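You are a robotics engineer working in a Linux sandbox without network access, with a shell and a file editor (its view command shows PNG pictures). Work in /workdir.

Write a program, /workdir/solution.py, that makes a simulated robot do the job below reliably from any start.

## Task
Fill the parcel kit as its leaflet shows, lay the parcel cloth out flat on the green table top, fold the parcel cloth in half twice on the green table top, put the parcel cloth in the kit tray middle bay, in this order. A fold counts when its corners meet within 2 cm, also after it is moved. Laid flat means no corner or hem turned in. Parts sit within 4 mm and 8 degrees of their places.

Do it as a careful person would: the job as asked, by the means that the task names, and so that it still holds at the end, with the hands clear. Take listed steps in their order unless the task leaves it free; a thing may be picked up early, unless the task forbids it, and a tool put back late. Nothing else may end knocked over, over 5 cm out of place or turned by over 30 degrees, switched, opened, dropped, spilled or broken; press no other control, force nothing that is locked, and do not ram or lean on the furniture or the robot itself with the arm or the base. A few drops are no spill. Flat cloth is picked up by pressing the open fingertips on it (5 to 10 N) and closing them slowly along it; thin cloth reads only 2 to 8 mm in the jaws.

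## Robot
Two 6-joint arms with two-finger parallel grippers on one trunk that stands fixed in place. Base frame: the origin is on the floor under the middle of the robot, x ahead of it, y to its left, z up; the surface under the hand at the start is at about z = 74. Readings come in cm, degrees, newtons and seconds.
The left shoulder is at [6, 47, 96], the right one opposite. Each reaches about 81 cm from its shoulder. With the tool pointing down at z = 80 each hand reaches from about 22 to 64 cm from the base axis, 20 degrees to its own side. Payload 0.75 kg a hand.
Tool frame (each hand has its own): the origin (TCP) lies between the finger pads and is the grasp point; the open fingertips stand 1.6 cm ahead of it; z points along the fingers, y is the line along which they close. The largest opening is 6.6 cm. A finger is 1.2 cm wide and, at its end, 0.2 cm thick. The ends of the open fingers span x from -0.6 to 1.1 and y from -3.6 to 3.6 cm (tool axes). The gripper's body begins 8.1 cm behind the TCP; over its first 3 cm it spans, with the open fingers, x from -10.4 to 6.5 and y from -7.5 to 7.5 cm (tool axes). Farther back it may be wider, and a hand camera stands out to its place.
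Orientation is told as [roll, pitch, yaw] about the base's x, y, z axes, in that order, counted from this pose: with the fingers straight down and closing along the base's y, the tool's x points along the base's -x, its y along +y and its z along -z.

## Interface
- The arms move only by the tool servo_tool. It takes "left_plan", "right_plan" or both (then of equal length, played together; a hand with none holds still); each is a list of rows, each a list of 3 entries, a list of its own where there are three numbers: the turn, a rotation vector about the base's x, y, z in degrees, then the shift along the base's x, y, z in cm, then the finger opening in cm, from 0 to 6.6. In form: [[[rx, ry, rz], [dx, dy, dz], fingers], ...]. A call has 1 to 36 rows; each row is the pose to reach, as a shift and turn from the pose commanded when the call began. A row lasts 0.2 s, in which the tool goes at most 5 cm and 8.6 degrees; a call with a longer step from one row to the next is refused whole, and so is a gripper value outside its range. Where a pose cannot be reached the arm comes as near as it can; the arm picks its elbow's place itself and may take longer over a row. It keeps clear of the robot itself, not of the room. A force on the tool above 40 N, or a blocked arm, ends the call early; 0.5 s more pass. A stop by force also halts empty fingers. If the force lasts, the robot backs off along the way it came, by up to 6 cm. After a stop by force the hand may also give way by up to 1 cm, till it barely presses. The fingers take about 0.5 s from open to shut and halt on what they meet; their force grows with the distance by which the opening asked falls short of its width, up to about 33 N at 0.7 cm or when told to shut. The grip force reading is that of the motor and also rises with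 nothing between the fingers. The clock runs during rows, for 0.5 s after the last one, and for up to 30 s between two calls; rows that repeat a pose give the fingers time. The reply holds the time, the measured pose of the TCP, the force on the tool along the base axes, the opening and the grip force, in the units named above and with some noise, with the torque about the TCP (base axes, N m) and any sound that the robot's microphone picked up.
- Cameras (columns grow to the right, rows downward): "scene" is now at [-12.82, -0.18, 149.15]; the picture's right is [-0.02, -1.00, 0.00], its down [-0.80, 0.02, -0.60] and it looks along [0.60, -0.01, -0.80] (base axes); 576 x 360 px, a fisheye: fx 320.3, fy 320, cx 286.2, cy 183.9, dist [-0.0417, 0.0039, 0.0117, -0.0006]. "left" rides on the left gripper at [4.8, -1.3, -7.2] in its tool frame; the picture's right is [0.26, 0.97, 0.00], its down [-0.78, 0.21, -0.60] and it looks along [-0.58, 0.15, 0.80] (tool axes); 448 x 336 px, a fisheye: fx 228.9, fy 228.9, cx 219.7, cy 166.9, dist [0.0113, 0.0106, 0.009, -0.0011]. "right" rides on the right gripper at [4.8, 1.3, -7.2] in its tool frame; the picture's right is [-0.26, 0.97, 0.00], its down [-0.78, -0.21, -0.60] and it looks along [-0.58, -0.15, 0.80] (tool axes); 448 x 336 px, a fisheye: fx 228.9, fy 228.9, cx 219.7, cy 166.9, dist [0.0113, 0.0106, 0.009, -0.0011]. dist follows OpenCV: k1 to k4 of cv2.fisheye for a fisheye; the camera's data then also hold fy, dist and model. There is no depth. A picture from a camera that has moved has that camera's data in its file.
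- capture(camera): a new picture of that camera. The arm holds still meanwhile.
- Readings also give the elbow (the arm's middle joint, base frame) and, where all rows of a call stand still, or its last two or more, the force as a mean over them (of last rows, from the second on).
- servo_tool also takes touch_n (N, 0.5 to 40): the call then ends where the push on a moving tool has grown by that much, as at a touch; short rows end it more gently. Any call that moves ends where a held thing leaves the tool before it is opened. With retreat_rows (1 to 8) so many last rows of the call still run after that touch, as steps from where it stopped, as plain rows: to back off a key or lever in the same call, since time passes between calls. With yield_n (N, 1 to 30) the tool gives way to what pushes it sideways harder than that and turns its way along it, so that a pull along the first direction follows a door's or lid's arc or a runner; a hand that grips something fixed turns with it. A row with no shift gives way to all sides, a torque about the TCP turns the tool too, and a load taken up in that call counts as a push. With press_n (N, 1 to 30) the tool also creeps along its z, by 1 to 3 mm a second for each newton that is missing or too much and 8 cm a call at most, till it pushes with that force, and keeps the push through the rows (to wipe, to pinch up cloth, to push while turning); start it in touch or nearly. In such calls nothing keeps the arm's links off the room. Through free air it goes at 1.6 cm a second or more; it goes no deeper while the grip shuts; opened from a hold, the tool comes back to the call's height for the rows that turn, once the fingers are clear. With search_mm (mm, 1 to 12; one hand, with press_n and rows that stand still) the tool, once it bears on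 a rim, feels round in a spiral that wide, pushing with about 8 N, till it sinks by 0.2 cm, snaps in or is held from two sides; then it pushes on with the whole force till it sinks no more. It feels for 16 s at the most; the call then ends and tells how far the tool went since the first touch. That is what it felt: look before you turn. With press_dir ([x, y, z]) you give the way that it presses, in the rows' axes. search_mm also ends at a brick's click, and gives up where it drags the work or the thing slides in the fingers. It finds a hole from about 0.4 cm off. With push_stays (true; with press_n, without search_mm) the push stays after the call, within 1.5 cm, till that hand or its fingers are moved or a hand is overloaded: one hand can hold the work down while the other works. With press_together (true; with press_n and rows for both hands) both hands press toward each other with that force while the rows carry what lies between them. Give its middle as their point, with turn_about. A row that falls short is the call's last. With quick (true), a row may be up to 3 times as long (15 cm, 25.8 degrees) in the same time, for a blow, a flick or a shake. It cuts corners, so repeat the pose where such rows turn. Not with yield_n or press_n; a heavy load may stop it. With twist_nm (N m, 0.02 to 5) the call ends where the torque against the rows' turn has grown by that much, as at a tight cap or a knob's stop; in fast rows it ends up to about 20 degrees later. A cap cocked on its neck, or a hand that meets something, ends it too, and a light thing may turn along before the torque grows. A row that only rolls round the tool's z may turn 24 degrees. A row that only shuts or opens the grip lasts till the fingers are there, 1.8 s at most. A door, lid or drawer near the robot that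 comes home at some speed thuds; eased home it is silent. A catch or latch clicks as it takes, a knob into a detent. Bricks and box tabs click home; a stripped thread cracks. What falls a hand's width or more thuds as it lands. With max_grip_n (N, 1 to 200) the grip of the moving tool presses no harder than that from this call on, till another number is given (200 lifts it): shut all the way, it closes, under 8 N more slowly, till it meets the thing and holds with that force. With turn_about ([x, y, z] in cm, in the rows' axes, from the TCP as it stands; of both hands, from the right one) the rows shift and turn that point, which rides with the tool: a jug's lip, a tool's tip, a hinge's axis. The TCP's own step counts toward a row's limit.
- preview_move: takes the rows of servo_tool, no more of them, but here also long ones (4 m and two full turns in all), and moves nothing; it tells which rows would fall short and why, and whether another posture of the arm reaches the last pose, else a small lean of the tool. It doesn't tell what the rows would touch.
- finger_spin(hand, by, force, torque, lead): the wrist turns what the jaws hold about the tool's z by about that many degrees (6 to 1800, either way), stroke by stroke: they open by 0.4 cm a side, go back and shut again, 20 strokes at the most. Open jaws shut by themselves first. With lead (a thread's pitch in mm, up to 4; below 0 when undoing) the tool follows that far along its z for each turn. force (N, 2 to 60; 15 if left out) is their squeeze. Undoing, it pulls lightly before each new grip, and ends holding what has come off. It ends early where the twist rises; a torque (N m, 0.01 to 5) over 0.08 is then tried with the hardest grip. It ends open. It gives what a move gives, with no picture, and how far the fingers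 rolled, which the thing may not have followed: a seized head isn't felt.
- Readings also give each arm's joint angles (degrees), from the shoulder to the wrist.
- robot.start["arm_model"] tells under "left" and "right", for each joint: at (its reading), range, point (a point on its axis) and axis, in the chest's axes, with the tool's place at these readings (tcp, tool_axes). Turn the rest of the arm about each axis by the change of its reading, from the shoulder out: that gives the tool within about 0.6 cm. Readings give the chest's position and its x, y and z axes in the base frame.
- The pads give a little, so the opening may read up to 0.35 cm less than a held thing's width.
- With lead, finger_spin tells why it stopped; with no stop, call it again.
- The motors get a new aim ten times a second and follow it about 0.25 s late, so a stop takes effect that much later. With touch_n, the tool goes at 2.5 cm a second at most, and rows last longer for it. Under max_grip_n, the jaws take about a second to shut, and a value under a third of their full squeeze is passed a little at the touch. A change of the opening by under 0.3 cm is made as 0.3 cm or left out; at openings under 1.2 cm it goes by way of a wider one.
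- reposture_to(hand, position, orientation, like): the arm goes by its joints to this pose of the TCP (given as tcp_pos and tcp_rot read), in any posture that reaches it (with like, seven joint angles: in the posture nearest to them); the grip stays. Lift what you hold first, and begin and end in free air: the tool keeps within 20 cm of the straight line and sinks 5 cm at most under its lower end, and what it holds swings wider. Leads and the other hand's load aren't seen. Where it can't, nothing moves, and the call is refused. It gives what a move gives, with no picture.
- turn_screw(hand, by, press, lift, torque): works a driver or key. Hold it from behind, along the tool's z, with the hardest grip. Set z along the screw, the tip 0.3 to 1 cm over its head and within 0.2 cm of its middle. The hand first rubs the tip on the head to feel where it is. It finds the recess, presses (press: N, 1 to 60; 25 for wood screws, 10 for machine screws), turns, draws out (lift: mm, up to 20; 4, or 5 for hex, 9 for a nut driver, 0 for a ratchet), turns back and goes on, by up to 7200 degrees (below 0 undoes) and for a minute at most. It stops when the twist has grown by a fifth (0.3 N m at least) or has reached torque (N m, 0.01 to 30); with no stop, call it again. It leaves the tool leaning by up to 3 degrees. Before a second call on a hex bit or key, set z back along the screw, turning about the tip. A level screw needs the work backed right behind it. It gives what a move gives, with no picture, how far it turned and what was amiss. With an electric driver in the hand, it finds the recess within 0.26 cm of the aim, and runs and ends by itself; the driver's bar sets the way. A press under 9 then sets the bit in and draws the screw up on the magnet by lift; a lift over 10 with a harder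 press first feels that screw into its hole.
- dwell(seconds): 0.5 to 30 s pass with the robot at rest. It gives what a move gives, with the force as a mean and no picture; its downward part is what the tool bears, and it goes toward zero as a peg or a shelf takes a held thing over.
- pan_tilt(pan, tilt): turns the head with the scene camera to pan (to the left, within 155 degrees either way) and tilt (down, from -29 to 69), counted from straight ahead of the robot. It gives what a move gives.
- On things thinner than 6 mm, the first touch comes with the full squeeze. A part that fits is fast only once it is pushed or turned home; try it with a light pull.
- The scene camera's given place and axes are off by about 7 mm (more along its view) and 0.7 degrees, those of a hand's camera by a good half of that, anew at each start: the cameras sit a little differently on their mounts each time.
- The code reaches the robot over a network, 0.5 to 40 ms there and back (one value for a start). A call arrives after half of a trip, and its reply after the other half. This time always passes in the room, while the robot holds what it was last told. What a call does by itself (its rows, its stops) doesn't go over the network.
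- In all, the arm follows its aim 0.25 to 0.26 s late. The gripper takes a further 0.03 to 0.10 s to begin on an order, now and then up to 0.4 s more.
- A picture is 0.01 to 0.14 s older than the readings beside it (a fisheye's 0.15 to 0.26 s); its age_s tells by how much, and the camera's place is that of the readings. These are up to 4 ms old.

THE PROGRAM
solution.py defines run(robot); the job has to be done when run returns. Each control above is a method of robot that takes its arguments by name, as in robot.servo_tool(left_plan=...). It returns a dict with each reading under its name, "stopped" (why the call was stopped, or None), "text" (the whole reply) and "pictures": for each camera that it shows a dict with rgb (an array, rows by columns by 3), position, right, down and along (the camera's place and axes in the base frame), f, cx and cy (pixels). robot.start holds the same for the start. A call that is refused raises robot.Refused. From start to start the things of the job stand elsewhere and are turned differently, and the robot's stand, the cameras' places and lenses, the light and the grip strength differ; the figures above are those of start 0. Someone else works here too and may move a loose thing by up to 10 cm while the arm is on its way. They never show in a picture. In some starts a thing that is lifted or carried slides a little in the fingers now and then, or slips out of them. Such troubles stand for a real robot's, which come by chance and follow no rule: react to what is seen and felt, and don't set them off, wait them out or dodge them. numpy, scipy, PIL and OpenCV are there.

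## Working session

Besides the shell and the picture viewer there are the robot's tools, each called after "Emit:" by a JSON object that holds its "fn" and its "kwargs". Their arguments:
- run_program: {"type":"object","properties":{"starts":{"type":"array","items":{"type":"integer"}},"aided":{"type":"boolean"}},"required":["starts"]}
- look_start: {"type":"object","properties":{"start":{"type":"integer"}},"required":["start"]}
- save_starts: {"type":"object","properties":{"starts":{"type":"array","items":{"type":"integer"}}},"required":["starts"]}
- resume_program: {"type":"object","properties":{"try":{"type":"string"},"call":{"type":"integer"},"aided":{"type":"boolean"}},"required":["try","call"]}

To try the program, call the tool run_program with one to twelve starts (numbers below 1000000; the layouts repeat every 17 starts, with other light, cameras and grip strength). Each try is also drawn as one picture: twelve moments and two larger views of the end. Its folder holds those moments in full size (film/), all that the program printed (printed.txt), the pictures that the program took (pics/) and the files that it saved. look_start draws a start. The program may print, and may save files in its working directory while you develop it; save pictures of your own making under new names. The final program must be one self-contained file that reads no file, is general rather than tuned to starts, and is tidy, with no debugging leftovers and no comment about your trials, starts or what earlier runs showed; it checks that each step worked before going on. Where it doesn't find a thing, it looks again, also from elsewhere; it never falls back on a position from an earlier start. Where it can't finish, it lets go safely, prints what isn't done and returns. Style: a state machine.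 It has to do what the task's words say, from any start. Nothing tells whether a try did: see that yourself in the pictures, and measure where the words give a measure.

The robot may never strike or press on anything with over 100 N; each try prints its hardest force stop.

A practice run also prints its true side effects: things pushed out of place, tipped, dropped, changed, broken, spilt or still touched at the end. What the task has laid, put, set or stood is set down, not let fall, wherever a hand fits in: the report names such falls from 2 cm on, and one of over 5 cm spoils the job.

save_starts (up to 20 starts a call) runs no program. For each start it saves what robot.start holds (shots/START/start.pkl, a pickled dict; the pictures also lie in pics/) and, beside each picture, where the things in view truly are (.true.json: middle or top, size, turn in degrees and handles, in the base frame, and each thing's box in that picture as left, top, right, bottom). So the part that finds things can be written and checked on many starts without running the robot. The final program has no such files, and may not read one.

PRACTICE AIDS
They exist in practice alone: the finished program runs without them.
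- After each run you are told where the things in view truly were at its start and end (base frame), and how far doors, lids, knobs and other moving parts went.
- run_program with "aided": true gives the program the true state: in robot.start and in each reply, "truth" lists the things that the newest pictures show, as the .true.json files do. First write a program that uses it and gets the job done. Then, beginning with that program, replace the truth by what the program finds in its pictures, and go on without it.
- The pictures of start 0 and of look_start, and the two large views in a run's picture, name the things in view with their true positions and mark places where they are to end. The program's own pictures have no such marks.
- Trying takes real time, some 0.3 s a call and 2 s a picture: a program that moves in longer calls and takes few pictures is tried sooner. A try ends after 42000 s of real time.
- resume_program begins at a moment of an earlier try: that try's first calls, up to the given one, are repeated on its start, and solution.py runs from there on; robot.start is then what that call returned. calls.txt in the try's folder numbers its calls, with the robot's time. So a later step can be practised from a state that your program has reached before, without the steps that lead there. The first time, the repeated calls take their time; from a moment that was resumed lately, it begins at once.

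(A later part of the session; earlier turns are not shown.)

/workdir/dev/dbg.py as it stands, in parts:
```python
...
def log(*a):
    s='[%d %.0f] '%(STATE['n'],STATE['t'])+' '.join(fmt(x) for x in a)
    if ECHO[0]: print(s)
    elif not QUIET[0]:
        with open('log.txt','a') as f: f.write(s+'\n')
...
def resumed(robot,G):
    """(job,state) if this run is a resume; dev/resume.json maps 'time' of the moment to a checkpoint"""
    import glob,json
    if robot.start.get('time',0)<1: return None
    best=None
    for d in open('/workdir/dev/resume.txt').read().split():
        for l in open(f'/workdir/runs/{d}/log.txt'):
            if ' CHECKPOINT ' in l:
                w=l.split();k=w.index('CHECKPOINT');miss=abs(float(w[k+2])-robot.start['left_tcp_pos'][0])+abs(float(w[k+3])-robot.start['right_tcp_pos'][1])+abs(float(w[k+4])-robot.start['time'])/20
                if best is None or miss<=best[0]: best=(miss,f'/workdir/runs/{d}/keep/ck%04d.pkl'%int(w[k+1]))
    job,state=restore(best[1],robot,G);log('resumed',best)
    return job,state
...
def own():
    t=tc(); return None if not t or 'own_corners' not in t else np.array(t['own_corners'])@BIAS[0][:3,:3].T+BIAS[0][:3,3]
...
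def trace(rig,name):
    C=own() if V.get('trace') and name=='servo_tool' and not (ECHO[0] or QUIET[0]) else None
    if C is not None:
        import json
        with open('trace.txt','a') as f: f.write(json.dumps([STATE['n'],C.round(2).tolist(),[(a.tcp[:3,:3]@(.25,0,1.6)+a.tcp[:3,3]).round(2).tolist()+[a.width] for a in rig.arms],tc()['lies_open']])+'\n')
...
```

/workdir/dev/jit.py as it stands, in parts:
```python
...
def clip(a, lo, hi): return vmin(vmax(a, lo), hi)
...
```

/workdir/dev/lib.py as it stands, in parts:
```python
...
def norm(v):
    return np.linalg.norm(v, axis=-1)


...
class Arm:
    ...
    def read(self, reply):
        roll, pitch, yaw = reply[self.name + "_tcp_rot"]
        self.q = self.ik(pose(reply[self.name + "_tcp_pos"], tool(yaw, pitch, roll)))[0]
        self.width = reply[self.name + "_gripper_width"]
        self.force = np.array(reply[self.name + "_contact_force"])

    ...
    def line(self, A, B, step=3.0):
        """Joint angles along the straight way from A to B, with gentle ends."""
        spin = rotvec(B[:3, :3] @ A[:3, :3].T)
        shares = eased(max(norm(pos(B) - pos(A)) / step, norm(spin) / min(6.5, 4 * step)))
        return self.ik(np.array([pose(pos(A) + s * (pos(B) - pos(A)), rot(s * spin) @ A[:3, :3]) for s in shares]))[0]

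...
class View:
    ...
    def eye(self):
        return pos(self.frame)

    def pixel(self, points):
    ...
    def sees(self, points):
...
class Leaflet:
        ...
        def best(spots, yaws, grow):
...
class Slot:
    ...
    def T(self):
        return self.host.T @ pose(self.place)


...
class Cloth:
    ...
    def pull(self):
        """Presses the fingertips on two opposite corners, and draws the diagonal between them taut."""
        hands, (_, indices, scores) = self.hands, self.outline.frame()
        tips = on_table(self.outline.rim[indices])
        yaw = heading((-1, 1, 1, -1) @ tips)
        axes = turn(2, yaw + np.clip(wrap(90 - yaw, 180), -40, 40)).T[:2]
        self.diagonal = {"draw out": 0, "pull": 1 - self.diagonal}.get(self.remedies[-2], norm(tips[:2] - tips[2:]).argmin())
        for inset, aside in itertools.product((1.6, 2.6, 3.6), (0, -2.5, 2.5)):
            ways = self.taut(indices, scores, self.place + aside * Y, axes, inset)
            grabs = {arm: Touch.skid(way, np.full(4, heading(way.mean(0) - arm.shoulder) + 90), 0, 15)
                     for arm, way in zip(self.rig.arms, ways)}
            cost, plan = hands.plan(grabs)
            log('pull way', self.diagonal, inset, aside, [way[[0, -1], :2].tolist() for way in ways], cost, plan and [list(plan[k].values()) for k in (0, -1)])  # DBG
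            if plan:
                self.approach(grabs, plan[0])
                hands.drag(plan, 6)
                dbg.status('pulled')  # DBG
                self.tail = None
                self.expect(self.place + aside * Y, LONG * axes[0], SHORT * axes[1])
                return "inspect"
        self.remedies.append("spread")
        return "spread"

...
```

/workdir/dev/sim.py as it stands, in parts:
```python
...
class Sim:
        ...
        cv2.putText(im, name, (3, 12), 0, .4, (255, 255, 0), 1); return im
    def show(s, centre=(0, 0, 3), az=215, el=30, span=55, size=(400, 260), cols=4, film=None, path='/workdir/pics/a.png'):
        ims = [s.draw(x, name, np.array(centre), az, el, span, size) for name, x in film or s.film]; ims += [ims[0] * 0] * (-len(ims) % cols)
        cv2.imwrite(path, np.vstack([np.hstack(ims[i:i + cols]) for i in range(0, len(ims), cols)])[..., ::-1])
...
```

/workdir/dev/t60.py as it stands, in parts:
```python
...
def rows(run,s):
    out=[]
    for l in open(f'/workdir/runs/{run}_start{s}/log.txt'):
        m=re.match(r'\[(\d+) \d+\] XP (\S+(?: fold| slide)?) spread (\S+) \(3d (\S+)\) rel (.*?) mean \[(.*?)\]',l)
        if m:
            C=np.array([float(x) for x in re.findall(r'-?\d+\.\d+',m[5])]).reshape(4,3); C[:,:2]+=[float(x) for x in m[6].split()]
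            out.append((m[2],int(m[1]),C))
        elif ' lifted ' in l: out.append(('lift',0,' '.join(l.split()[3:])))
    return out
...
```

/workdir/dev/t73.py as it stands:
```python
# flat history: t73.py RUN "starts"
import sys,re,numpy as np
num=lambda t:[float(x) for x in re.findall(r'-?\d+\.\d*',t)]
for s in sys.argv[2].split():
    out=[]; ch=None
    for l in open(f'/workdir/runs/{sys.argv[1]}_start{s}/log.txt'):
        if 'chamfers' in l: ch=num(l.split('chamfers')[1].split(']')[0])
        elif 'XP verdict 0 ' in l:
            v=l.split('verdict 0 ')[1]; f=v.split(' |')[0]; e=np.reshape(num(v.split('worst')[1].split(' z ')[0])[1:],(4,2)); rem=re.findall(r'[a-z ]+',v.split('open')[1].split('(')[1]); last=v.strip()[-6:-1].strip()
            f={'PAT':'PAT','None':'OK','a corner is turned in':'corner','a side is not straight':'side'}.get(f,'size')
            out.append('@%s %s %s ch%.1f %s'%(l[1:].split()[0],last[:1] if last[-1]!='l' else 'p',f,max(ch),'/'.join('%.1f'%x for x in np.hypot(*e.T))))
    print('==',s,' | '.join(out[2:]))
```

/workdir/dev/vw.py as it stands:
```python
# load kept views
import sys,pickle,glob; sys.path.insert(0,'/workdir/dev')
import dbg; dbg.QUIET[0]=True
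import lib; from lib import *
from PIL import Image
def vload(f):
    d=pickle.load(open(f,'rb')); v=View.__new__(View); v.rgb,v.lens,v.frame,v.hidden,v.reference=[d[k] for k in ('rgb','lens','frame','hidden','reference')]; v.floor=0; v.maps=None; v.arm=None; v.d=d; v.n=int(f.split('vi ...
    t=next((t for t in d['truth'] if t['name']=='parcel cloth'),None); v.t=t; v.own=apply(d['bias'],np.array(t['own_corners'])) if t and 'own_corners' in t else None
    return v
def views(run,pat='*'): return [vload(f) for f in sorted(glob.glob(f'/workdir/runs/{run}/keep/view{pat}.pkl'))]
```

```bash
cd /workdir; cat src/e_outline.py | sed -n 1,200p
```

```text
# ---------------------------------------------------------------- seeing the cloth

LONG, SHORT = 41.5, 29.1


class Corner:
    """A tip of the cloth's outline, the heading into the cloth there, and how like a free corner it is."""

    def __init__(self, point, inward, score, index):
        self.point, self.inward, self.score, self.index = on_table(point), inward, score, index


class Outline:
    """What some views show of the cloth on the table, or of its part about a spot."""

    STEP = 0.2

    def __init__(self, views, front, spot=None, right=-48):
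        low, high = ((0, right), (front + 60, 40)) if spot is None else (spot[:2] - 10, spot[:2] + 10)
        chart = self.chart = Chart((max(low[0], front + 0.3), low[1]), high, self.STEP)
        total, weights = 0, 1e-6
        for view in views:
            values, seen = chart.draw(view, view.covered(), TABLE + 0.15)
            weight = seen * (view.lens[0] / norm(on_table(chart.xy) - view.eye)) ** 2 * (4 - 3 * values)
            total, weights = total + weight * values, weights + weight
        self.values, self.seen = np.float32(total / weights), np.uint8(weights > 1e-3)
        if low[0] < front + 0.3 and len(self.values) > 8:
            self.values[:7] = np.minimum(self.values[:7], cv2.dilate(self.values[7:8], np.ones((1, 9))))
        self.mask = largest(cv2.morphologyEx(np.uint8(self.values > 0.5), cv2.MORPH_OPEN, np.ones((3, 3))), 3)
        self.area = self.mask.sum() * self.STEP ** 2
        if self.area < (25 if spot is None else 5):
            raise Retry("the cloth is not in view")
        cells = cv2.findContours(np.uint8(self.mask), cv2.RETR_EXTERNAL, cv2.CHAIN_APPROX_NONE)[0][0][:, 0, ::-1]
        rim = chart.place(np.vstack([cells, cells[:1]]))
        arcs = np.r_[0, np.cumsum(norm(np.diff(rim, axis=0)))]
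        rim = np.stack([np.interp(np.arange(0, arcs[-1], self.STEP), arcs, column) for column in rim.T], -1)
        self.rim = sum(np.roll(rim, k, 0) for k in (-1, 0, 1)) / 3
        self.sure = self.at(cv2.erode(self.seen, np.ones((5, 5)), borderValue=0), self.rim) > 0
        self.middle = on_table(chart.xy[self.mask].mean(0))

    def at(self, image, points):
        return sample(image, self.chart.cell(points)[..., ::-1])

    def corners(self):
        """The tips of the outline, the likeliest corners first."""
        rim, count = self.rim, len(self.rim)
        sides, bows, straights, gaps = [], [], [], []
        for sense in (1, -1):
            arcs = rim[(np.arange(count)[:, None] + sense * np.arange(4, 50)) % count]
            side = unit(arcs[:, 12:17].mean(1) - arcs[:, :3].mean(1))
            across = side[:, ::-1] * (1, -1)
            offsets = np.abs(((arcs - arcs[:, :3].mean(1)[:, None]) * across[:, None]).sum(-1))
            sides.append(side)
            bows.append(offsets[:, :18].max(1))
            straights.append(np.cumprod(offsets < 0.3 + 0.015 * np.arange(46), 1).mean(1))
            gaps.append(((rim - arcs[:, :3].mean(1)) * across).sum(-1))
        angles = np.degrees(np.arccos(np.clip((sides[0] * sides[1]).sum(-1), -1, 1)))
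        inward = unit(sides[0] + sides[1])
        scores = (np.exp(-0.5 * ((angles - 88) / 16) ** 2) / (1 + (np.hypot(*bows) / 0.45) ** 2)
                  / (1 + (np.hypot(*gaps) / 0.35) ** 2) * (0.3 + 0.7 * np.sqrt(straights[0] * straights[1])))
        scores = np.maximum(scores * (0.12 + 0.88 * self.sure), 0.04 * (1 - angles / 160))
        scores *= self.at(np.uint8(self.mask), rim + 1.5 * inward) > 0
        corners = []
        while scores.max() > 0.005:
            k = scores.argmax()
            corners.append(Corner(rim[k] - 0.15 * inward[k], heading(inward[k]), scores[k], k))
            scores[norm(rim - rim[k]) < 3] = 0
        return corners

    def frame(self):
        """The four places along the rim, anticlockwise from the start of a long hem, that best suit the cloth's corners.

        Gives what speaks against them, their indices and their scores as corners.
        """
        scores = np.zeros(len(self.rim))
        for corner in self.corners():
            scores[corner.index] = corner.score
        indices = np.flatnonzero((scores > 0) | (np.arange(len(scores)) % 15 == 0))
        arcs = (indices - indices[:, None]) % len(self.rim) * self.STEP
        chords = norm(self.rim[indices] - self.rim[indices, None])
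        long, short = (np.maximum(arcs - hem - over, 0) / 1.5 + np.maximum(hem - 2.5 - arcs, 0) / pleats
                       + 2 * np.maximum(chords - hem - 1.5, 0) - 0.8 * np.log(scores[indices] + 0.03)
                       for hem, over, pleats in ((LONG, 2, 4), (SHORT, 0.5, 12)))
        halves = np.where((0 < arcs[..., None]) & (arcs[..., None] < arcs[:, None]), long[..., None] + short, np.inf)
        costs = halves.min(1) + halves.min(1).T
        a, c = np.unravel_index(costs.argmin(), costs.shape)
        four = indices[[a, halves[a, :, c].argmin(), c, halves[c, :, a].argmin()]]
        return costs.min(), four, scores[four]

    def foothold(self, index, inset):
        """The point nearest to a place on the rim that lies so far inside the outline."""
        depths = cv2.distanceTransform(np.pad(np.uint8(self.mask), 1), cv2.DIST_L2, 5)[1:-1, 1:-1] * self.STEP
        points = self.chart.xy[depths >= min(inset + self.STEP / 2, depths.max())]
        return on_table(points[norm(points - self.rim[index % len(self.rim)]).argmin()])

    def border(self, a, b, shares, reach):
        """How far the border lies to the right of the line from a to b, at these shares of it; nan where unseen."""
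        steps = np.linspace(-reach, reach, 81)
        points = (a + shares[:, None] * (b - a))[:, None] + steps[:, None] * np.cross(unit(b - a), Z)
        values = self.at(self.values, points)
        inside = np.minimum.accumulate(np.maximum.accumulate(values[:, ::-1], 1)[:, ::-1], 1)
        known = (self.at(self.seen, points) > 0).all(1) & (inside[:, 0] > 0.9) & (inside[:, -1] < 0.1)
        return np.where(known, reach * (2 * inside.mean(1) - 1), np.nan)

    def between(self, a, b):
        """The share of the rim that lies between two points on it, the shorter way round."""
        share = abs(norm(self.rim - a[:2]).argmin() - norm(self.rim - b[:2]).argmin()) / len(self.rim)
        return min(share, 1 - share)

    def quad(self):
        """The corners, anticlockwise, at which the outline's four straight sides meet."""
        corners = on_table(cv2.boxPoints(cv2.minAreaRect(np.float32(self.rim))))
        corners = corners[np.argsort(heading(corners - corners.mean(0)))]
        shares = np.linspace(0.12, 0.88, 30)
        for reach in (2.0, 0.8):
            lines = []
            for a, b in zip(corners, np.roll(corners, -1, 0)):
                ends = straight(shares, self.border(a, b, shares, reach))
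                a, b = np.array([a, b]) + np.nan_to_num(ends)[:, None] * np.cross(unit(b - a), Z)
                lines.append(np.cross([*a[:2], 1], [*b[:2], 1]))
            meets = np.cross(np.roll(lines, 1, 0), lines)
            corners = on_table(meets[:, :2] / meets[:, 2:])
        return corners

    def chamfers(self, quad):
        """How much is missing of each of these corners, along its diagonal."""
        return ((on_table(self.rim)[:, None] - quad) * bisectors(quad)).sum(-1).min(0)

    def fault(self, size, over, under, bow, chamfer=np.inf):
        """What keeps the outline from being a rectangle of this size, within these margins; None if nothing."""
        quad, rim = self.quad(), self.rim[self.sure]
        sides, chamfers = norm(np.roll(quad, -1, 0) - quad), self.chamfers(quad)
        misses = sides - np.tile(sorted(size, reverse=bool(sides[0] > sides[1])), 2)
        depths = np.array([cv2.pointPolygonTest(np.float32(quad[:, :2]), point, True) for point in rim.tolist()])
        clear = (norm(rim[:, None] - quad[:, :2]) > np.clip(2 * chamfers, 4, 12)).all(1)
        log('shape', sides, 'area', self.area / np.prod(size), 'depths', depths.min(initial=0), depths[clear].max(initial=0), 'chamfers', chamfers, 'sure', self.sure.mean())  # DBG
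        if not -under <= misses.min() <= misses.max() <= over:
            return f"it measures {sides[::2].mean():.1f} by {sides[1::2].mean():.1f} cm"
        if max(-depths.min(initial=0), depths[clear].max(initial=0)) > bow:
            return "a side is not straight"
        return "a corner is turned in" if chamfers.max() > chamfer else None


def bisectors(quad):
    """The directions that lead inward from its corners."""
    return unit(unit(np.roll(quad, 1, 0) - quad) + unit(np.roll(quad, -1, 0) - quad))


def straight(shares, values):
    """The values at shares 0 and 1 of a straight line through the known values, outliers left aside."""
    known = np.isfinite(values)
    if known.sum() < 4:
        return np.full(2, np.nan)
    factors, values = np.stack([1 - shares, shares], -1)[known], values[known]
    ends = np.full(2, np.median(values))
    for scale in (0.6, 0.3, 0.2, 0.2):
        weights = 1 / (1 + ((values - factors @ ends) / scale) ** 2)
        ends = np.linalg.solve(factors.T * weights @ factors + 0.02 * np.array([[1, -1], [-1, 1]]), factors.T @ (weights * values))
    return ends
```

```bash
cd /workdir/dev; python3 t73.py 025 "99 100 101 102 103 104 106 107 108 109 110" | cut -c1-620; python3 t73.py 026 "111 112 114 115 116 117 119 120 121 122" | cut -c1-520
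```

```text
== 99 @317 p size ch3.4 12.2/3.9/1.1/3.5 | @330 p size ch3.8 3.0/3.8/0.9/7.4 | @343 p size ch0.4 2.1/0.3/0.4/0.5 | @356 p OK ch0.3 0.3/0.5/0.6/0.4
== 100 @354 p size ch8.8 3.7/11.3/4.3/12.1 | @367 p size ch6.1 1.5/0.4/1.1/11.8 | @384 n size ch10.2 1.1/0.3/0.8/19.2 | @397 p size ch8.1 1.3/0.2/1.1/14.6 | @415 n size ch8.0 1.6/0.6/1.3/22.1 | @428 p size ch8.1 1.5/0.4/1.3/18.7 | @466 n size ch8.0 1.5/0.4/1.3/18.7 | @479 p size ch6.7 1.5/0.4/1.3/12.2 | @492 p corner ch6.2 0.4/0.1/0.4/12.8 | @505 p size ch2.8 1.1/0.4/0.9/7.2 | @518 p corner ch4.9 0.3/0.1/0.4/10.0 | @546 p size ch1.1 0.2/1.4/0.4/0.3 | @559 p size ch0.6 0.6/0.6/0.5/1.6 | @572 p OK ch0.5 0.4/0.5/0.2/0.4
== 101 @336 p size ch11.5 1.3/17.0/0.9/2.1 | @349 p OK ch0.4 0.5/0.5/0.1/0.3
== 102 @396 p size ch5.6 0.5/11.0/0.7/0.7 | @409 p size ch2.4 0.4/2.6/5.1/2.4 | @425 p size ch0.3 0.6/0.7/0.4/2.3 | @438 p OK ch0.5 0.3/0.6/0.1/0.4
== 103 @386 p size ch3.9 6.1/3.1/3.9/4.0 | @399 p size ch1.5 0.4/2.2/0.6/1.7 | @416 n size ch4.1 0.4/7.6/0.5/0.4 | @429 p OK ch0.1 0.6/0.6/0.4/0.5
== 104 @359 p size ch5.2 0.9/9.8/0.9/1.6 | @372 p OK ch0.4 0.1/0.3/0.0/0.4
== 106 @345 p size ch3.0 7.1/0.3/0.0/0.4 | @358 p size ch0.7 0.3/0.4/0.4/1.7 | @371 p OK ch0.6 0.1/0.6/0.1/0.1
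== 107 @361 p size ch3.8 10.0/0.4/0.2/0.4 | @382 p side ch4.7 10.0/0.4/0.2/0.4 | @399 p size ch4.5 10.0/0.4/0.2/0.4 | @418 p size ch1.4 3.7/1.1/0.2/3.9 | @447 p OK ch0.9 0.1/1.0/0.1/0.1
== 108 @378 p size ch3.1 6.0/2.9/4.2/3.6 | @391 p size ch0.4 0.2/0.2/0.1/3.6 | @404 p OK ch0.5 0.1/0.8/0.2/0.1
== 109 @355 p size ch11.3 0.4/14.4/0.4/0.8 | @369 p size ch1.5 1.9/3.5/2.8/0.4 | @383 p size ch0.3 0.6/0.6/0.4/1.7 | @396 p OK ch0.5 0.0/0.4/0.1/0.4
== 110 @348 p size ch9.2 0.8/13.9/0.5/1.4 | @367 p side ch0.8 0.2/0.3/0.1/0.5 | @386 p OK ch0.4 0.1/0.1/0.6/0.1 | @457 p size ch6.4 17.6/18.1/15.7/15.4 | @492 p size ch7.5 12.9/14.4/0.7/3.2 | @505 p size ch9.7 18.0/0.9/0.9/1.2 | @518 p size ch7.1 14.0/3.7/0.7/3.7 | @531 p side ch7.2 10.9/0.4/0.5/0.8 | @547 p size ch3.1 0.6/6.3/0.7/1.1 | @580 p size ch3.4 4.9/8.1/4.3/9.2 | @614 p size ch3.2 6.0/8.5/5.8/7.6 | @647 p size ch4.2 4.2/9.7/5.4/7.2 | @667 p size ch3.2 4.5/7.7/5.9/6.1
== 111 @341 p size ch9.2 1.1/15.3/0.9/1.9 | @354 p size ch3.8 1.4/6.5/1.2/0.4 | @367 p size ch1.6 0.3/2.8/0.8/2.1 | @380 p corner ch1.4 0.9/1.6/0.7/0.4 | @393 p OK ch0.8 0.4/3.1/0.6/0.7 | @406 p OK ch1.2 0.7/1.6/0.7/0.4 | @429 p corner ch1.6 0.6/2.4/0.5/2.4 | @442 p OK ch1.0 2.9/2.1/0.4/1.7 | @455 p OK ch1.4 0.1/2.4/0.8/2.6
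== 112 @360 p size ch11.7 0.6/17.1/0.8/1.1 | @373 p size ch1.8 0.6/3.8/3.0/0.9 | @386 p side ch1.5 0.3/4.7/0.5/0.4 | @399 p size ch1.5 0.9/2.8/0.9/0.3 | @415 p OK ch1.2 0.4/4.2/0.6/0.5 | @438 p side ch1.4 0.5/2.1/0.2/0.7 | @454 p OK ch1.2 0.3/1.6/0.2/0.3 | @467 p OK ch0.6 0.4/2.9/0.6/0.5 | @483 p OK ch1.0 0.6/1.3/0.4/0.3
== 114 @375 p size ch13.8 1.2/17.4/0.2/1.0 | @388 p size ch3.0 0.7/2.4/5.6/3.0 | @401 p size ch1.5 0.4/3.2/0.8/2.2 | @415 p corner ch1.4 0.5/2.3/0.4/0.3 | @428 p OK ch0.5 0.2/0.7/0.4/0.9
== 115 @326 p size ch6.5 5.8/8.4/3.1/5.3 | @339 p size ch4.2 8.9/3.8/5.6/3.2 | @352 p size ch3.0 8.1/4.2/1.1/3.4 | @365 p size ch3.4 8.0/3.3/4.2/3.6 | @378 p size ch0.9 9.1/2.7/1.1/3.0 | @403 p OK ch0.9 0.4/1.1/0.5/0.1
== 116 @332 p size ch9.3 3.8/15.2/0.4/3.4 | @345 p size ch0.8 4.8/0.4/0.2/0.5 | @358 p side ch0.1 0.2/0.4/0.6/0.6 | @371 p OK ch0.3 0.1/0.4/0.1/0.4
== 117 @348 p size ch7.8 6.7/7.7/1.0/18.1 | @361 p size ch5.8 2.7/1.0/2.3/12.6 | @374 p size ch5.1 0.2/0.2/0.3/13.5 | @387 p size ch6.4 1.2/0.7/1.9/9.3 | @400 p size ch5.3 1.1/2.3/1.3/11.5 | @424 p OK ch0.8 0.2/1.2/0.1/0.1
== 119 @381 p size ch5.5 0.6/11.3/0.7/0.7 | @395 p size ch2.8 0.3/2.6/5.0/2.6 | @411 p size ch2.0 0.2/2.9/0.8/2.2 | @425 p side ch1.9 0.2/0.8/2.4/0.9 | @456 p size ch1.6 0.6/4.7/0.6/0.6 | @474 p side ch1.8 1.4/2.2/1.7/0.4 | @490 p size ch1.9 0.1/2.2/0.2/0.3
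== 120 @368 p size ch9.1 1.4/13.6/0.7/0.7 | @381 p size ch4.3 1.1/3.3/4.8/3.3 | @394 p size ch1.5 0.3/2.8/0.4/0.5 | @407 p OK ch1.1 0.4/1.4/0.3/0.2
== 121 @343 p size ch5.8 1.2/10.7/0.9/1.9 | @356 p OK ch0.4 0.3/0.5/0.1/0.4
== 122 @346 p size ch10.3 0.6/12.5/0.9/1.1 | @359 p size ch2.1 1.6/2.9/2.4/0.4 | @372 p size ch0.5 0.6/0.7/0.4/1.5 | @385 p OK ch0.3 0.1/0.6/0.1/0.4
```

```bash
cd /workdir; for s in 029_start128 029_start131 029_start130 029_start127 026_start111 026_start112 026_start119; do echo == $s; grep -E "\] (pair|lay|lifted|stretch) " runs/$s/log.txt | awk '/pair/{p=1} p' | cut -c1-170 | grep -v stretch | head -6; done
```

```text
== 029_start128
[399 810] pair -0.20 2.06 1.00 ((left [24.56 30.16] -46.03 0.47) (right [24.24 -9.9 ] 42.81 0.51))
[407 840] lifted 0 ((left 4.40 0.22) (right 4.40 0.21))
[411 848] lay 37.30 1.00 23.70 26.10 True 0 0 (P(26.87 27.77 75.60|x 134.0|z 0.000 0.000 -1.000) P(26.18 -9.66 75.74|x 30.8|z -0.120 -0.071 -0.990))
== 029_start131
[515 1038] pair 0.30 2.14 1.00 ((left [23.93 29.84] -40.29 0.51) (right [ 24.41 -10.59] 45.76 0.22))
[525 1063] lifted 0 ((left 4.40 0.22) (right 4.40 0.18))
[529 1072] lay 37.27 1.00 23.70 26.10 True 0 0 (P(26.88 27.75 75.60|x 134.4|z 0.000 0.000 -1.000) P(26.18 -9.65 75.74|x 30.9|z -0.119 -0.071 -0.990))
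== 029_start130
[437 872] pair 0.81 3.96 1.00 ((left [20.21 -8.12] 38.20 0.23) (right [ 49.01 -11.69] 130.93 0.39))
[449 906] lifted 0 ((left 4.40 0.20) (right 4.40 0.23))
[455 917] lay 26.64 1.00 19.20 35.00 True 0 0 (P(22.49 19.14 75.67|x 148.1|z -0.450 0.280 -0.848) P(22.49 -7.14 75.67|x -148.5|z -0.452 -0.277 -0.848))
[473 953] pair 1.51 2.69 -1.00 ((left [50.72 18.12] -141.12 0.30) (right [ 47.05 -10.07] 122.40 0.09))
[481 984] lifted 0 ((left 4.40 0.23) (right 4.40 0.25))
[486 993] lay 24.33 -1.00 19.20 38.50 True 0 0 (P(45.08 18.04 75.60|x 28.4|z 0.000 0.000 -1.000) P(45.12 -5.99 75.60|x -43.4|z 0.000 0.000 -1.000))
== 029_start127
[391 715] pair 0.04 0.50 -1.00 ((left [50.53 29.45] -132.59 0.31) (right [ 51.06 -11.86] 134.14 0.84))
[400 735] lifted 0 ((left 4.40 0.00) (right 4.40 0.22))
[406 752] lifted 1 ((left 4.80 0.22))
[410 760] lay 37.72 -1.00 23.04 26.10 True 0 0 (P(48.96 27.99 75.60|x 43.4|z 0.000 0.000 -1.000) P(48.96 -9.39 75.60|x -43.6|z 0.000 0.000 -1.000))
[510 942] lifted 0 ((left 4.50 0.24) (right 4.50 0.24))
[534 991] lifted 0 ((left 4.40 0.70) (right 4.40 0.22))
== 026_start111
[406 810] pair 0.14 2.12 1.00 ((left [23.89 29.71] -40.66 0.41) (right [ 24.49 -10.95] 45.48 0.30))
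[414 833] lifted 0 ((left 4.40 0.20) (right 4.40 0.25))
[418 841] lay 37.80 1.00 23.70 26.10 True 0 0 (P(26.87 28.02 75.60|x 134.0|z 0.000 0.000 -1.000) P(26.17 -9.91 75.74|x 30.5|z -0.120 -0.071 -0.990))
[464 938] lifted 0 ((left 4.50 0.25) (right 4.50 0.20))
[488 991] lifted 0 ((left 4.70 0.30) (right 4.70 0.30))
== 026_start112
[415 794] pair 0.48 4.05 1.00 ((left [21.13 30.41] -44.56 0.28) (right [21.03 -9.97] 42.73 0.50))
[423 812] lifted 0 ((left 4.40 0.25) (right 4.40 0.24))
[427 820] lay 37.09 1.00 20.41 26.10 True 0 0 (P(22.70 28.05 75.79|x -16.1|z -0.200 0.058 -0.978) P(22.70 -9.45 75.79|x 16.3|z -0.200 -0.058 -0.978))
[491 948] lifted 0 ((left 4.50 0.22) (right 4.50 0.23))
[515 993] lifted 0 ((left 4.70 0.88) (right 4.70 0.22))
[529 1017] lifted 1 ((left 4.20 1.05))
== 026_start119
[425 830] pair 1.57 1.26 -1.00 ((left [48.56 28.93] -142.38 0.02) (right [50.02 -7.8 ] 142.61 0.22))
[433 863] lifted 0 ((left 4.40 0.15) (right 4.40 0.22))
[438 872] lay 36.25 -1.00 19.20 26.10 True 0 0 (P(45.12 27.25 75.60|x 44.0|z 0.000 0.000 -1.000) P(45.25 -8.78 75.64|x -44.0|z 0.050 -0.048 -0.998))
```

```bash
cd /workdir/dev; grep -m2 "pull way" ../runs/029_start128/log.txt | cut -c1-260; cat > t74.py <<'E'
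# c1 before the first pull of its diagonal, with the finger's start: t74.py "run_start:n ..."
from vw import *
import re
tiles=[]
for item in sys.argv[1].split():
    d,n=item.split(':'); n=int(n); d=d.replace('_','_start'); V=views(d); k=1
    vs=[v for v in V if n-7<=v.n<=n and v.own is not None]; c=vs[-1].own[k]
    l=[l for l in open(f'/workdir/runs/{d}/log.txt') if l.startswith(f'[{n} ') and 'pull way' in l][-1]; w=[float(x) for x in re.findall(r'-?\d+\.\d+',l.split('((((')[-1].split('(((')[-1])]
    l2=l[l.index('(('):] if '((' in l else l; w=[float(x) for x in re.findall(r'-?\d+\.\d+',l2)][:4]
    v=min((v for v in vs if v.sees(c[None])[0]),key=lambda v:norm(v.eye-c)); o=c+(-2,0,0)
    g=np.linspace(8,-8,240); P=np.stack(np.meshgrid(g+o[0],g+o[1],[74.15],indexing='ij'),-1)[:,:,0]; u=v.pixel(P).astype(np.float32)
    im=cv2.remap(v.rgb,u[...,0],u[...,1],cv2.INTER_CUBIC); im=np.uint8(np.clip((im-40.)*1.3,0,255)); px=lambda p:(int(120-15*(p[1]-o[1])),int(120-15*(p[0]-o[0])))
    cv2.circle(im,px(c),3,(255,0,0),-1); cv2.circle(im,px(w[:2]),6,(0,0,255),2); cv2.line(im,px(w[:2]),px(np.array(w[:2])+.15*(np.array(w[2:])-w[:2])),(0,0,255),1); cv2.putText(im,f'{item} z{c[2]-74:.1f}',(2,14),0,.5,(255,255,0),1); tiles.append(im)
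tiles+=[0*tiles[0]]*(-len(tiles)%8)
Image.fromarray(np.vstack([np.hstack(tiles[i:i+8]) for i in range(0,len(tiles),8)])).save('/workdir/pics/a.png')
E
python3 t74.py "025_101:336 025_104:359 025_110:348 026_121:343 026_116:332 029_133:334 029_126:380 029_123:372 029_128:346 029_131:373 029_130:370 029_125:349 026_111:341 026_112:360 026_114:375 026_120:368 025_102:396 025_109:355 026_122:346 029_129:439 029_129:458 029_123:338 026_119:381 029_127:354"
```

```text
[333 676] pull way 0 1.60 0 (((30.90 20.42) (25.28 28.76)) ((55.90 -7.58) (52.22 -10.60))) 2.57 ((P(31.08 20.24 75.60|x 134.4|z 0.000 0.000 -1.000) P(56.24 -7.43 75.91|x -142.4|z 0.288 0.288 -0.914)) (P(25.69 28.81 75.57|x 134.4|z -0.147 -0.147 -0.978) P(52.84
[346 702] pull way 1 1.60 0 (((41.10 20.22) (52.22 29.20)) ((26.30 -7.78) (25.28 -10.60))) 1.47 ((P(41.11 19.95 75.66|x -29.4|z 0.201 0.054 -0.978) P(26.78 -7.56 75.63|x -118.1|z -0.147 0.147 -0.978)) (P(52.19 28.91 75.63|x -14.3|z 0.147 0.147 -0.978) P(25.75 
```

View /workdir/pics/a.png

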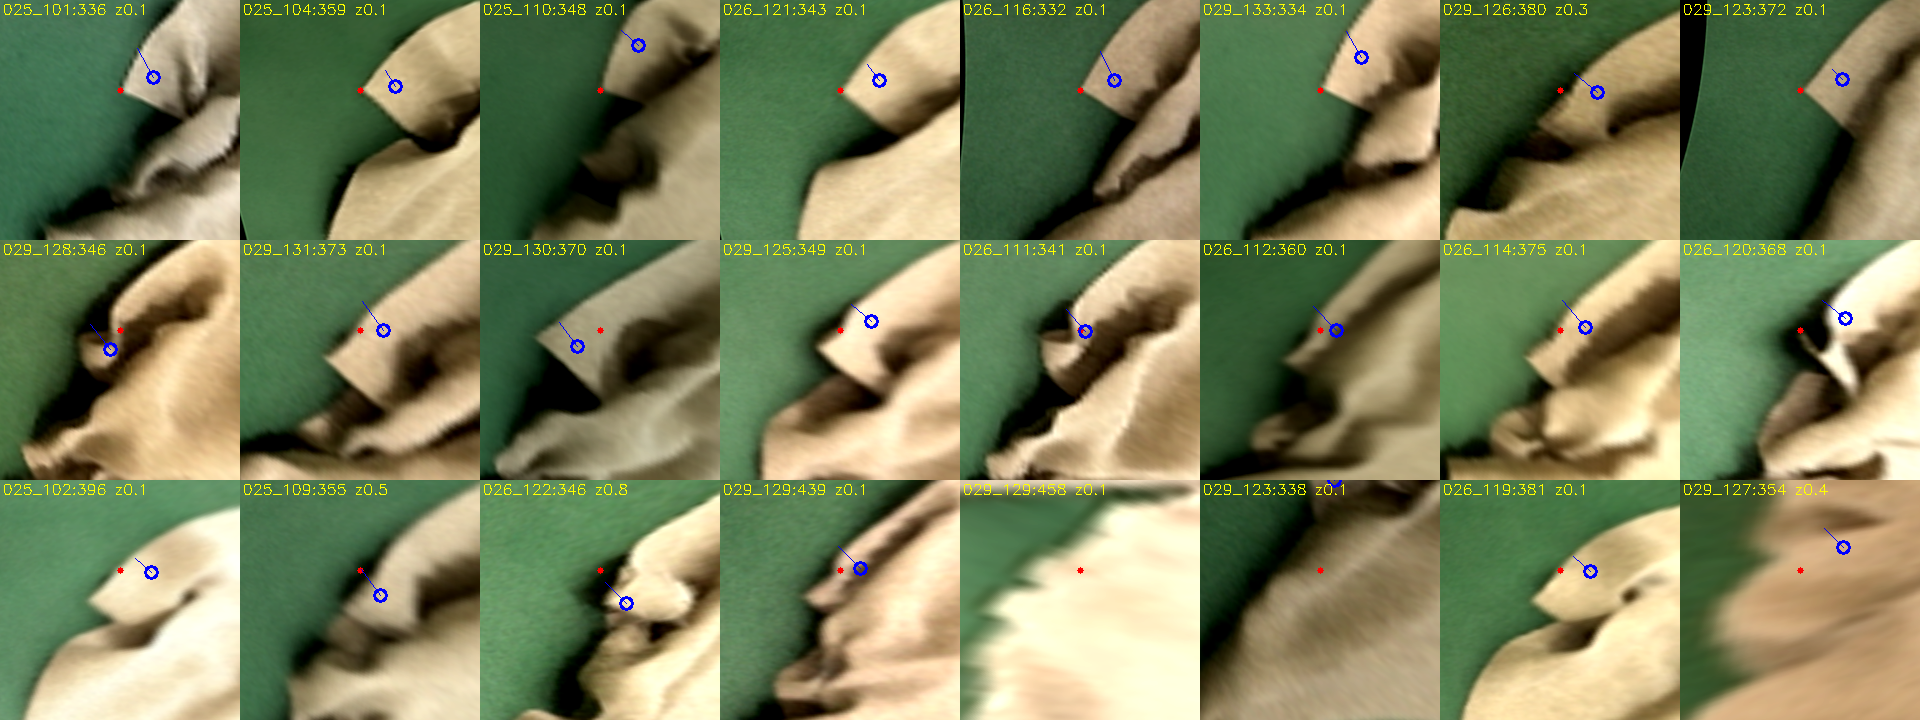

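```bash
cd /workdir/dev; cat > t75.py <<'E'
# c1 at the first looks: t75.py "run_start ..." count
from vw import *
import re
cols=[]
for item in sys.argv[1].split():
    d=item.replace('_','_start'); V=views(d); k=1; tiles=[]
    ns=[int(l[1:].split()[0]) for l in open(f'/workdir/runs/{d}/log.txt') if 'XP verdict 0 ' in l][:int(sys.argv[2])]
    for n in ns:
        vs=[v for v in V if n-9<=v.n<=n and v.own is not None]; c=vs[-1].own[k]
        v=min((v for v in vs if v.sees(c[None])[0]),key=lambda v:norm(v.eye-c)+(0 if v.eye[1]>c[1] else 30),default=vs[0]); o=c+(-2,-2,0)
        g=np.linspace(10,-10,230); P=np.stack(np.meshgrid(g+o[0],g+o[1],[74.15],indexing='ij'),-1)[:,:,0]; u=v.pixel(P).astype(np.float32)
        im=cv2.remap(v.rgb,u[...,0],u[...,1],cv2.INTER_CUBIC); im=np.uint8(np.clip((im-30.)*1.3,0,255)); px=lambda p:(int(115-11.5*(p[1]-o[1])),int(115-11.5*(p[0]-o[0])))
        cv2.circle(im,px(c),3,(255,0,0),-1); cv2.putText(im,f'{item[4:]} {n} {c[0]:.0f},{c[1]:.0f},{c[2]-74:.1f}',(2,14),0,.5,(255,255,0),1); tiles.append(im)
    cols.append(np.vstack(tiles))
Image.fromarray(np.hstack(cols)).save('/workdir/pics/a.png')
E
python3 t75.py "029_128 029_131 029_130 029_125 026_111 026_114 029_133 026_121" 3
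```

```text
(no output)
```

View /workdir/pics/a.png

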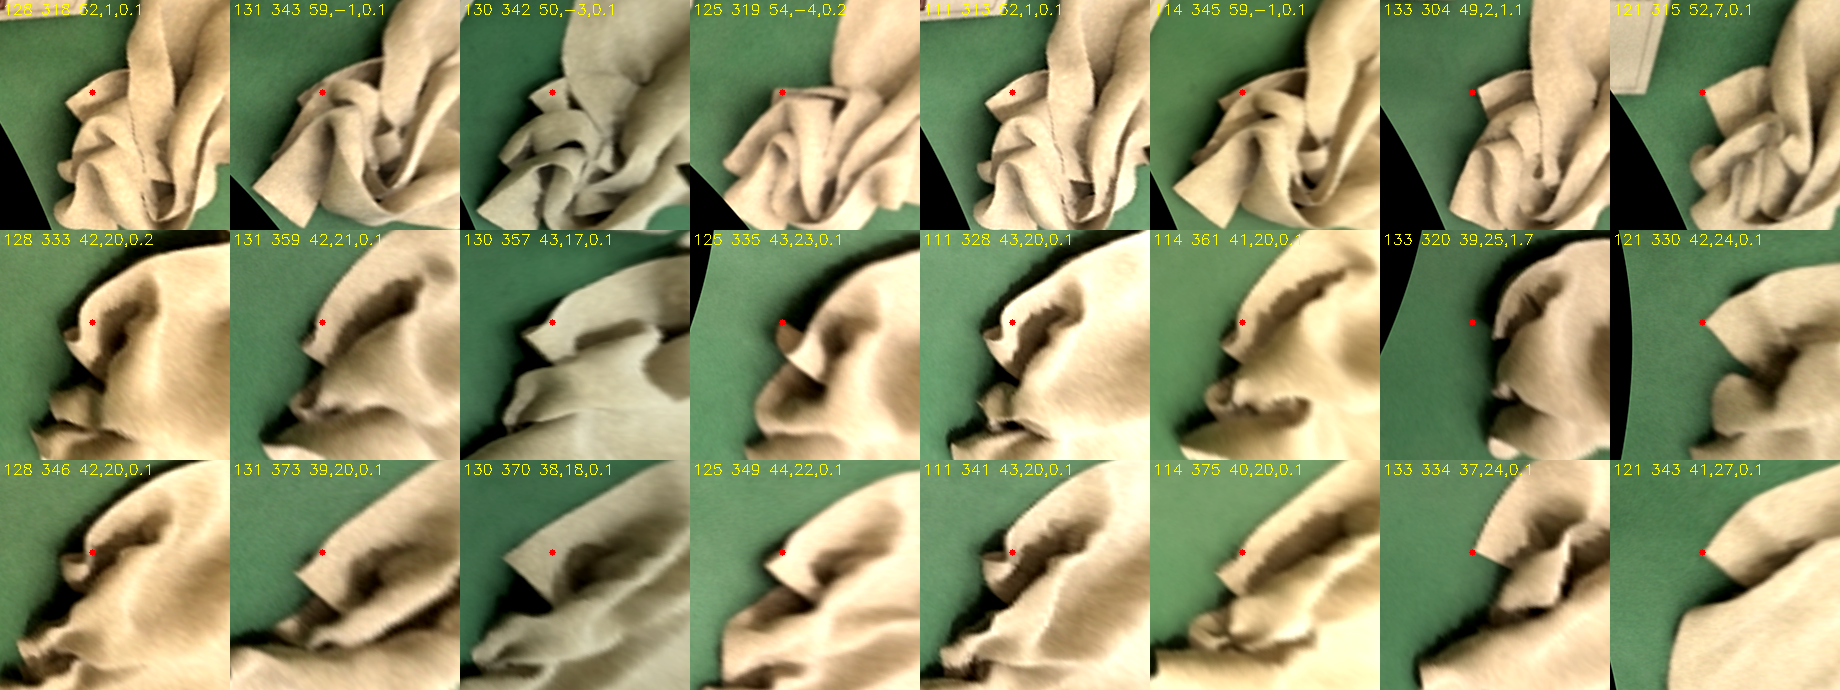

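```bash
cd /workdir/dev; cat > t76.py <<'E'
# spreads: which true corners were pinched, and corner errors before/after: t76.py RUN
import re,glob,sys,json,numpy as np
num=lambda t:[float(x) for x in re.findall(r'-?\d+\.\d*',t)]
for d in sorted(glob.glob(f'/workdir/runs/{sys.argv[1]}_*'),key=lambda d:int(d.split('start')[1])):
    s=int(d.split('start')[1]); out=[]; pair=None
    try: T={json.loads(l)[0]:json.loads(l) for l in open(d+'/trace.txt')}
    except Exception: T={}
    for l in open(d+'/log.txt'):
        if '] pair ' in l:
            n=int(l[1:].split()[0]); pts=[num(x)[:2] for x in re.findall(r'\[([-\d\. ]+)\]',l.split('pair')[1])]
            C=np.array(T[max(m for m in T if m<=n)][1])[:,:2] if T else None
            pair='+'.join('c%d(%.0f)'%(np.hypot(*(C-p).T).argmin(),np.hypot(*(C-p).T).min()) for p in pts) if T else '?'
        elif 'XP verdict 0 ' in l and 'worst' in l:
            v=l.split('verdict 0 ')[1]; e=np.reshape(num(v.split('worst')[1].split(' z ')[0])[1:],(4,2))
            out.append((pair+' ' if pair else '')+'/'.join('%.1f'%x for x in np.hypot(*e.T))+(' OK' if v.startswith('None') else '')); pair=None
    print(s,'L%d'%(s%17),' | '.join(out[1:6]))
E
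head -c 300 ../runs/022_start94/trace.txt; echo; python3 t76.py 022
```

```text
[82, [[39.86, -1.2, 74.1], [52.14, 0.9, 74.1], [63.5, -6.0, 74.1], [46.49, -16.04, 74.1]], [[23.57, 57.83, 104.41, 6.61], [23.56, -57.91, 104.61, 6.61]], 0.28]
[85, [[39.86, -1.2, 74.1], [52.14, 0.9, 74.1], [63.5, -6.0, 74.1], [46.49, -16.04, 74.1]], [[51.46, 8.69, 98.41, 6.61], [51.95, -20.98, 98.3
87 L2 
88 L3 
89 L4 
90 L5 
91 L6 
92 L7 
93 L8 
94 L9 
95 L10 
96 L11 
97 L12 
98 L13 
```

```bash
cd /workdir/dev; grep -m2 -E "XP verdict 0" ../runs/022_start94/log.txt | cut -c1-250; sed -i "s/elif 'XP verdict 0 ' in l and 'worst' in l:/elif 'XP verdict 0 ' in l:/; s/e=np.reshape(num(v.split('worst')\[1\].split(' z ')\[0\])\[1:\],(4,2))/e=ERR(T,int(l[1:].split()[0]))/" t76.py; python3 - <<'E'
s=open('t76.py').read()
s=s.replace("for d in sorted(","""def ERR(T,n):
    "each corner's distance from the rectangle that fits the best three"
    C=np.array(T[max(m for m in T if m<=n)][1])[:,:2]; best=None
    for m in (1,-1):
      Rr=np.array([(-14.6,20.6),(14.6,20.6),(14.6,-20.6),(-14.6,-20.6)])*(m,1)
      for k in range(4):
        I=[i for i in range(4) if i!=k]; a,b=Rr[I]-Rr[I].mean(0),C[I]-C[I].mean(0); t=np.arctan2((a[:,0]*b[:,1]-a[:,1]*b[:,0]).sum(),(a*b).sum())
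        e=C-((Rr-Rr[I].mean(0))@np.array([[np.cos(t),np.sin(t)],[-np.sin(t),np.cos(t)]])+C[I].mean(0)); c=np.hypot(*e[I].T).sum()
        if best is None or c<best[0]: best=(c,e)
    return best[1]
for d in sorted(""",1)
open('t76.py','w').write(s)
E
python3 t76.py 022
```

```text
87 L2 
88 L3 
89 L4 
90 L5 
91 L6 
92 L7 
93 L8 
94 L9 
95 L10 
96 L11 
97 L12 
98 L13 
```

```bash
cd /workdir/dev; grep -E "XP " ../runs/022_start94/log.txt | head -8 | cut -c1-170; sed -i "s/elif 'XP verdict 0 ' in l:/elif 'XP looked' in l:/; s/v=l.split('verdict 0 ')\[1\];/v='';/" t76.py; python3 t76.py 022 | cut -c1-260
```

```text
[81 234] XP VARIANT B {'opening': 4.6, 'span': 35.5, 'trace': 1, 'fold y': (5, 3), 'hold': -5}
[88 244] XP verdict draw out true flat False
[103 272] XP verdict spread true flat False
[127 325] XP verdict spread true flat False
[152 378] XP verdict smooth true flat False
[168 420] XP verdict fold true flat False
[179 445] XP hanging spread 41.3 (3d 41.3) rel ((-1.10 20.70 4.70) (0.30 20.10 5.20) (0.40 -20.50 4.10) (0.30 -20.20 4.10)) mean [19.83  5.08]
[181 448] XP grazed spread 40.8 (3d 40.8) rel ((-0.50 20.40 0.50) (1.90 20.20 1.10) (-0.50 -20.30 0.10) (-0.90 -20.40 0.10)) mean [25.76  4.96]
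87 L2 
88 L3 
89 L4 
90 L5 
91 L6 
92 L7 
93 L8 
94 L9 
95 L10 
96 L11 
97 L12 
98 L13 
```

```bash
cd /workdir/dev; sed -i "s/elif 'XP looked' in l:/elif 'XP verdict' in l:/" t76.py; python3 t76.py 022 | cut -c1-260
```

```text
87 L2 5.3/15.9/3.7/1.8 | c0(4)+c3(0) 0.7/0.2/0.6/4.6 | c1(0)+c2(0) 0.4/0.1/0.4/2.0 | 0.3/0.1/0.4/2.7 | c1(0)+c2(0) 1.4/0.7/0.3/0.4
88 L3 3.6/15.6/2.9/1.2 | c0(0)+c3(0) 0.6/1.9/0.1/0.6 | 0.5/2.3/0.1/0.5 | c1(0)+c2(0) 0.3/2.4/0.3/0.3 | 0.4/4.9/0.6/0.4
89 L4 c0(6)+c3(0) 2.8/12.7/3.1/0.8 | c1(0)+c2(0) 0.1/0.2/0.2/0.9 | 0.2/0.2/0.2/1.3
90 L5 10.3/4.6/1.7/3.2 | c0(1)+c3(0) 0.9/3.3/0.6/0.7 | c1(0)+c2(1) 0.7/0.2/0.3/0.1 | c1(0)+c2(15) 0.2/0.3/23.1/0.5 | c0(2)+c2(11) 2.7/3.3/0.9/23.3
91 L6 5.8/12.3/3.0/2.8 | c0(0)+c3(0) 1.6/8.0/1.4/0.3 | c0(1)+c3(2) 6.8/6.0/10.9/37.4 | c0(1)+c2(0) 1.4/0.6/0.7/45.3 | c1(0)+c2(2) 52.9/20.7/4.3/21.2
92 L7 4.3/13.9/2.8/1.7 | c0(0)+c3(0) 0.1/0.3/0.2/1.2 | 0.3/0.3/0.4/0.9
93 L8 5.3/15.5/2.5/2.8 | c0(6)+c2(0) 2.2/39.4/0.9/1.3 | c3(0)+c2(0) 5.5/8.7/1.3/4.5 | c2(1)+c1(0) 0.9/6.1/1.5/0.6 | c3(0)+c0(1) 0.2/2.4/0.3/0.1
94 L9 5.7/13.9/3.8/2.1 | c0(0)+c3(0) 8.3/2.6/0.6/2.9 | c1(1)+c2(0) 0.3/2.8/0.3/0.2 | 0.1/2.5/0.1/0.2
95 L10 6.2/16.0/3.5/2.7 | c0(0)+c3(0) 1.4/9.5/1.6/0.4 | c1(1)+c2(0) 0.1/2.4/0.1/0.2
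96 L11 5.3/17.8/3.8/1.6 | c0(0)+c3(0) 0.4/0.5/0.2/2.2 | 0.4/0.5/0.4/2.0
97 L12 3.4/15.8/2.2/1.3 | c0(0)+c3(0) 1.6/9.6/1.8/1.2 | c0(1)+c3(0) 1.0/1.7/0.7/3.7 | 1.0/1.7/0.7/3.7 | c1(2)+c2(0) 0.2/4.6/0.0/0.3
98 L13 8.9/16.2/5.7/3.3 | c3(1)+c2(0) 13.7/6.9/2.6/4.4 | c1(3)+c2(1) 7.8/2.3/0.8/2.1 | c0(0)+c3(0) 6.5/3.1/0.9/2.7 | c1(2)+c2(0) 1.2/3.1/1.4/0.2
```

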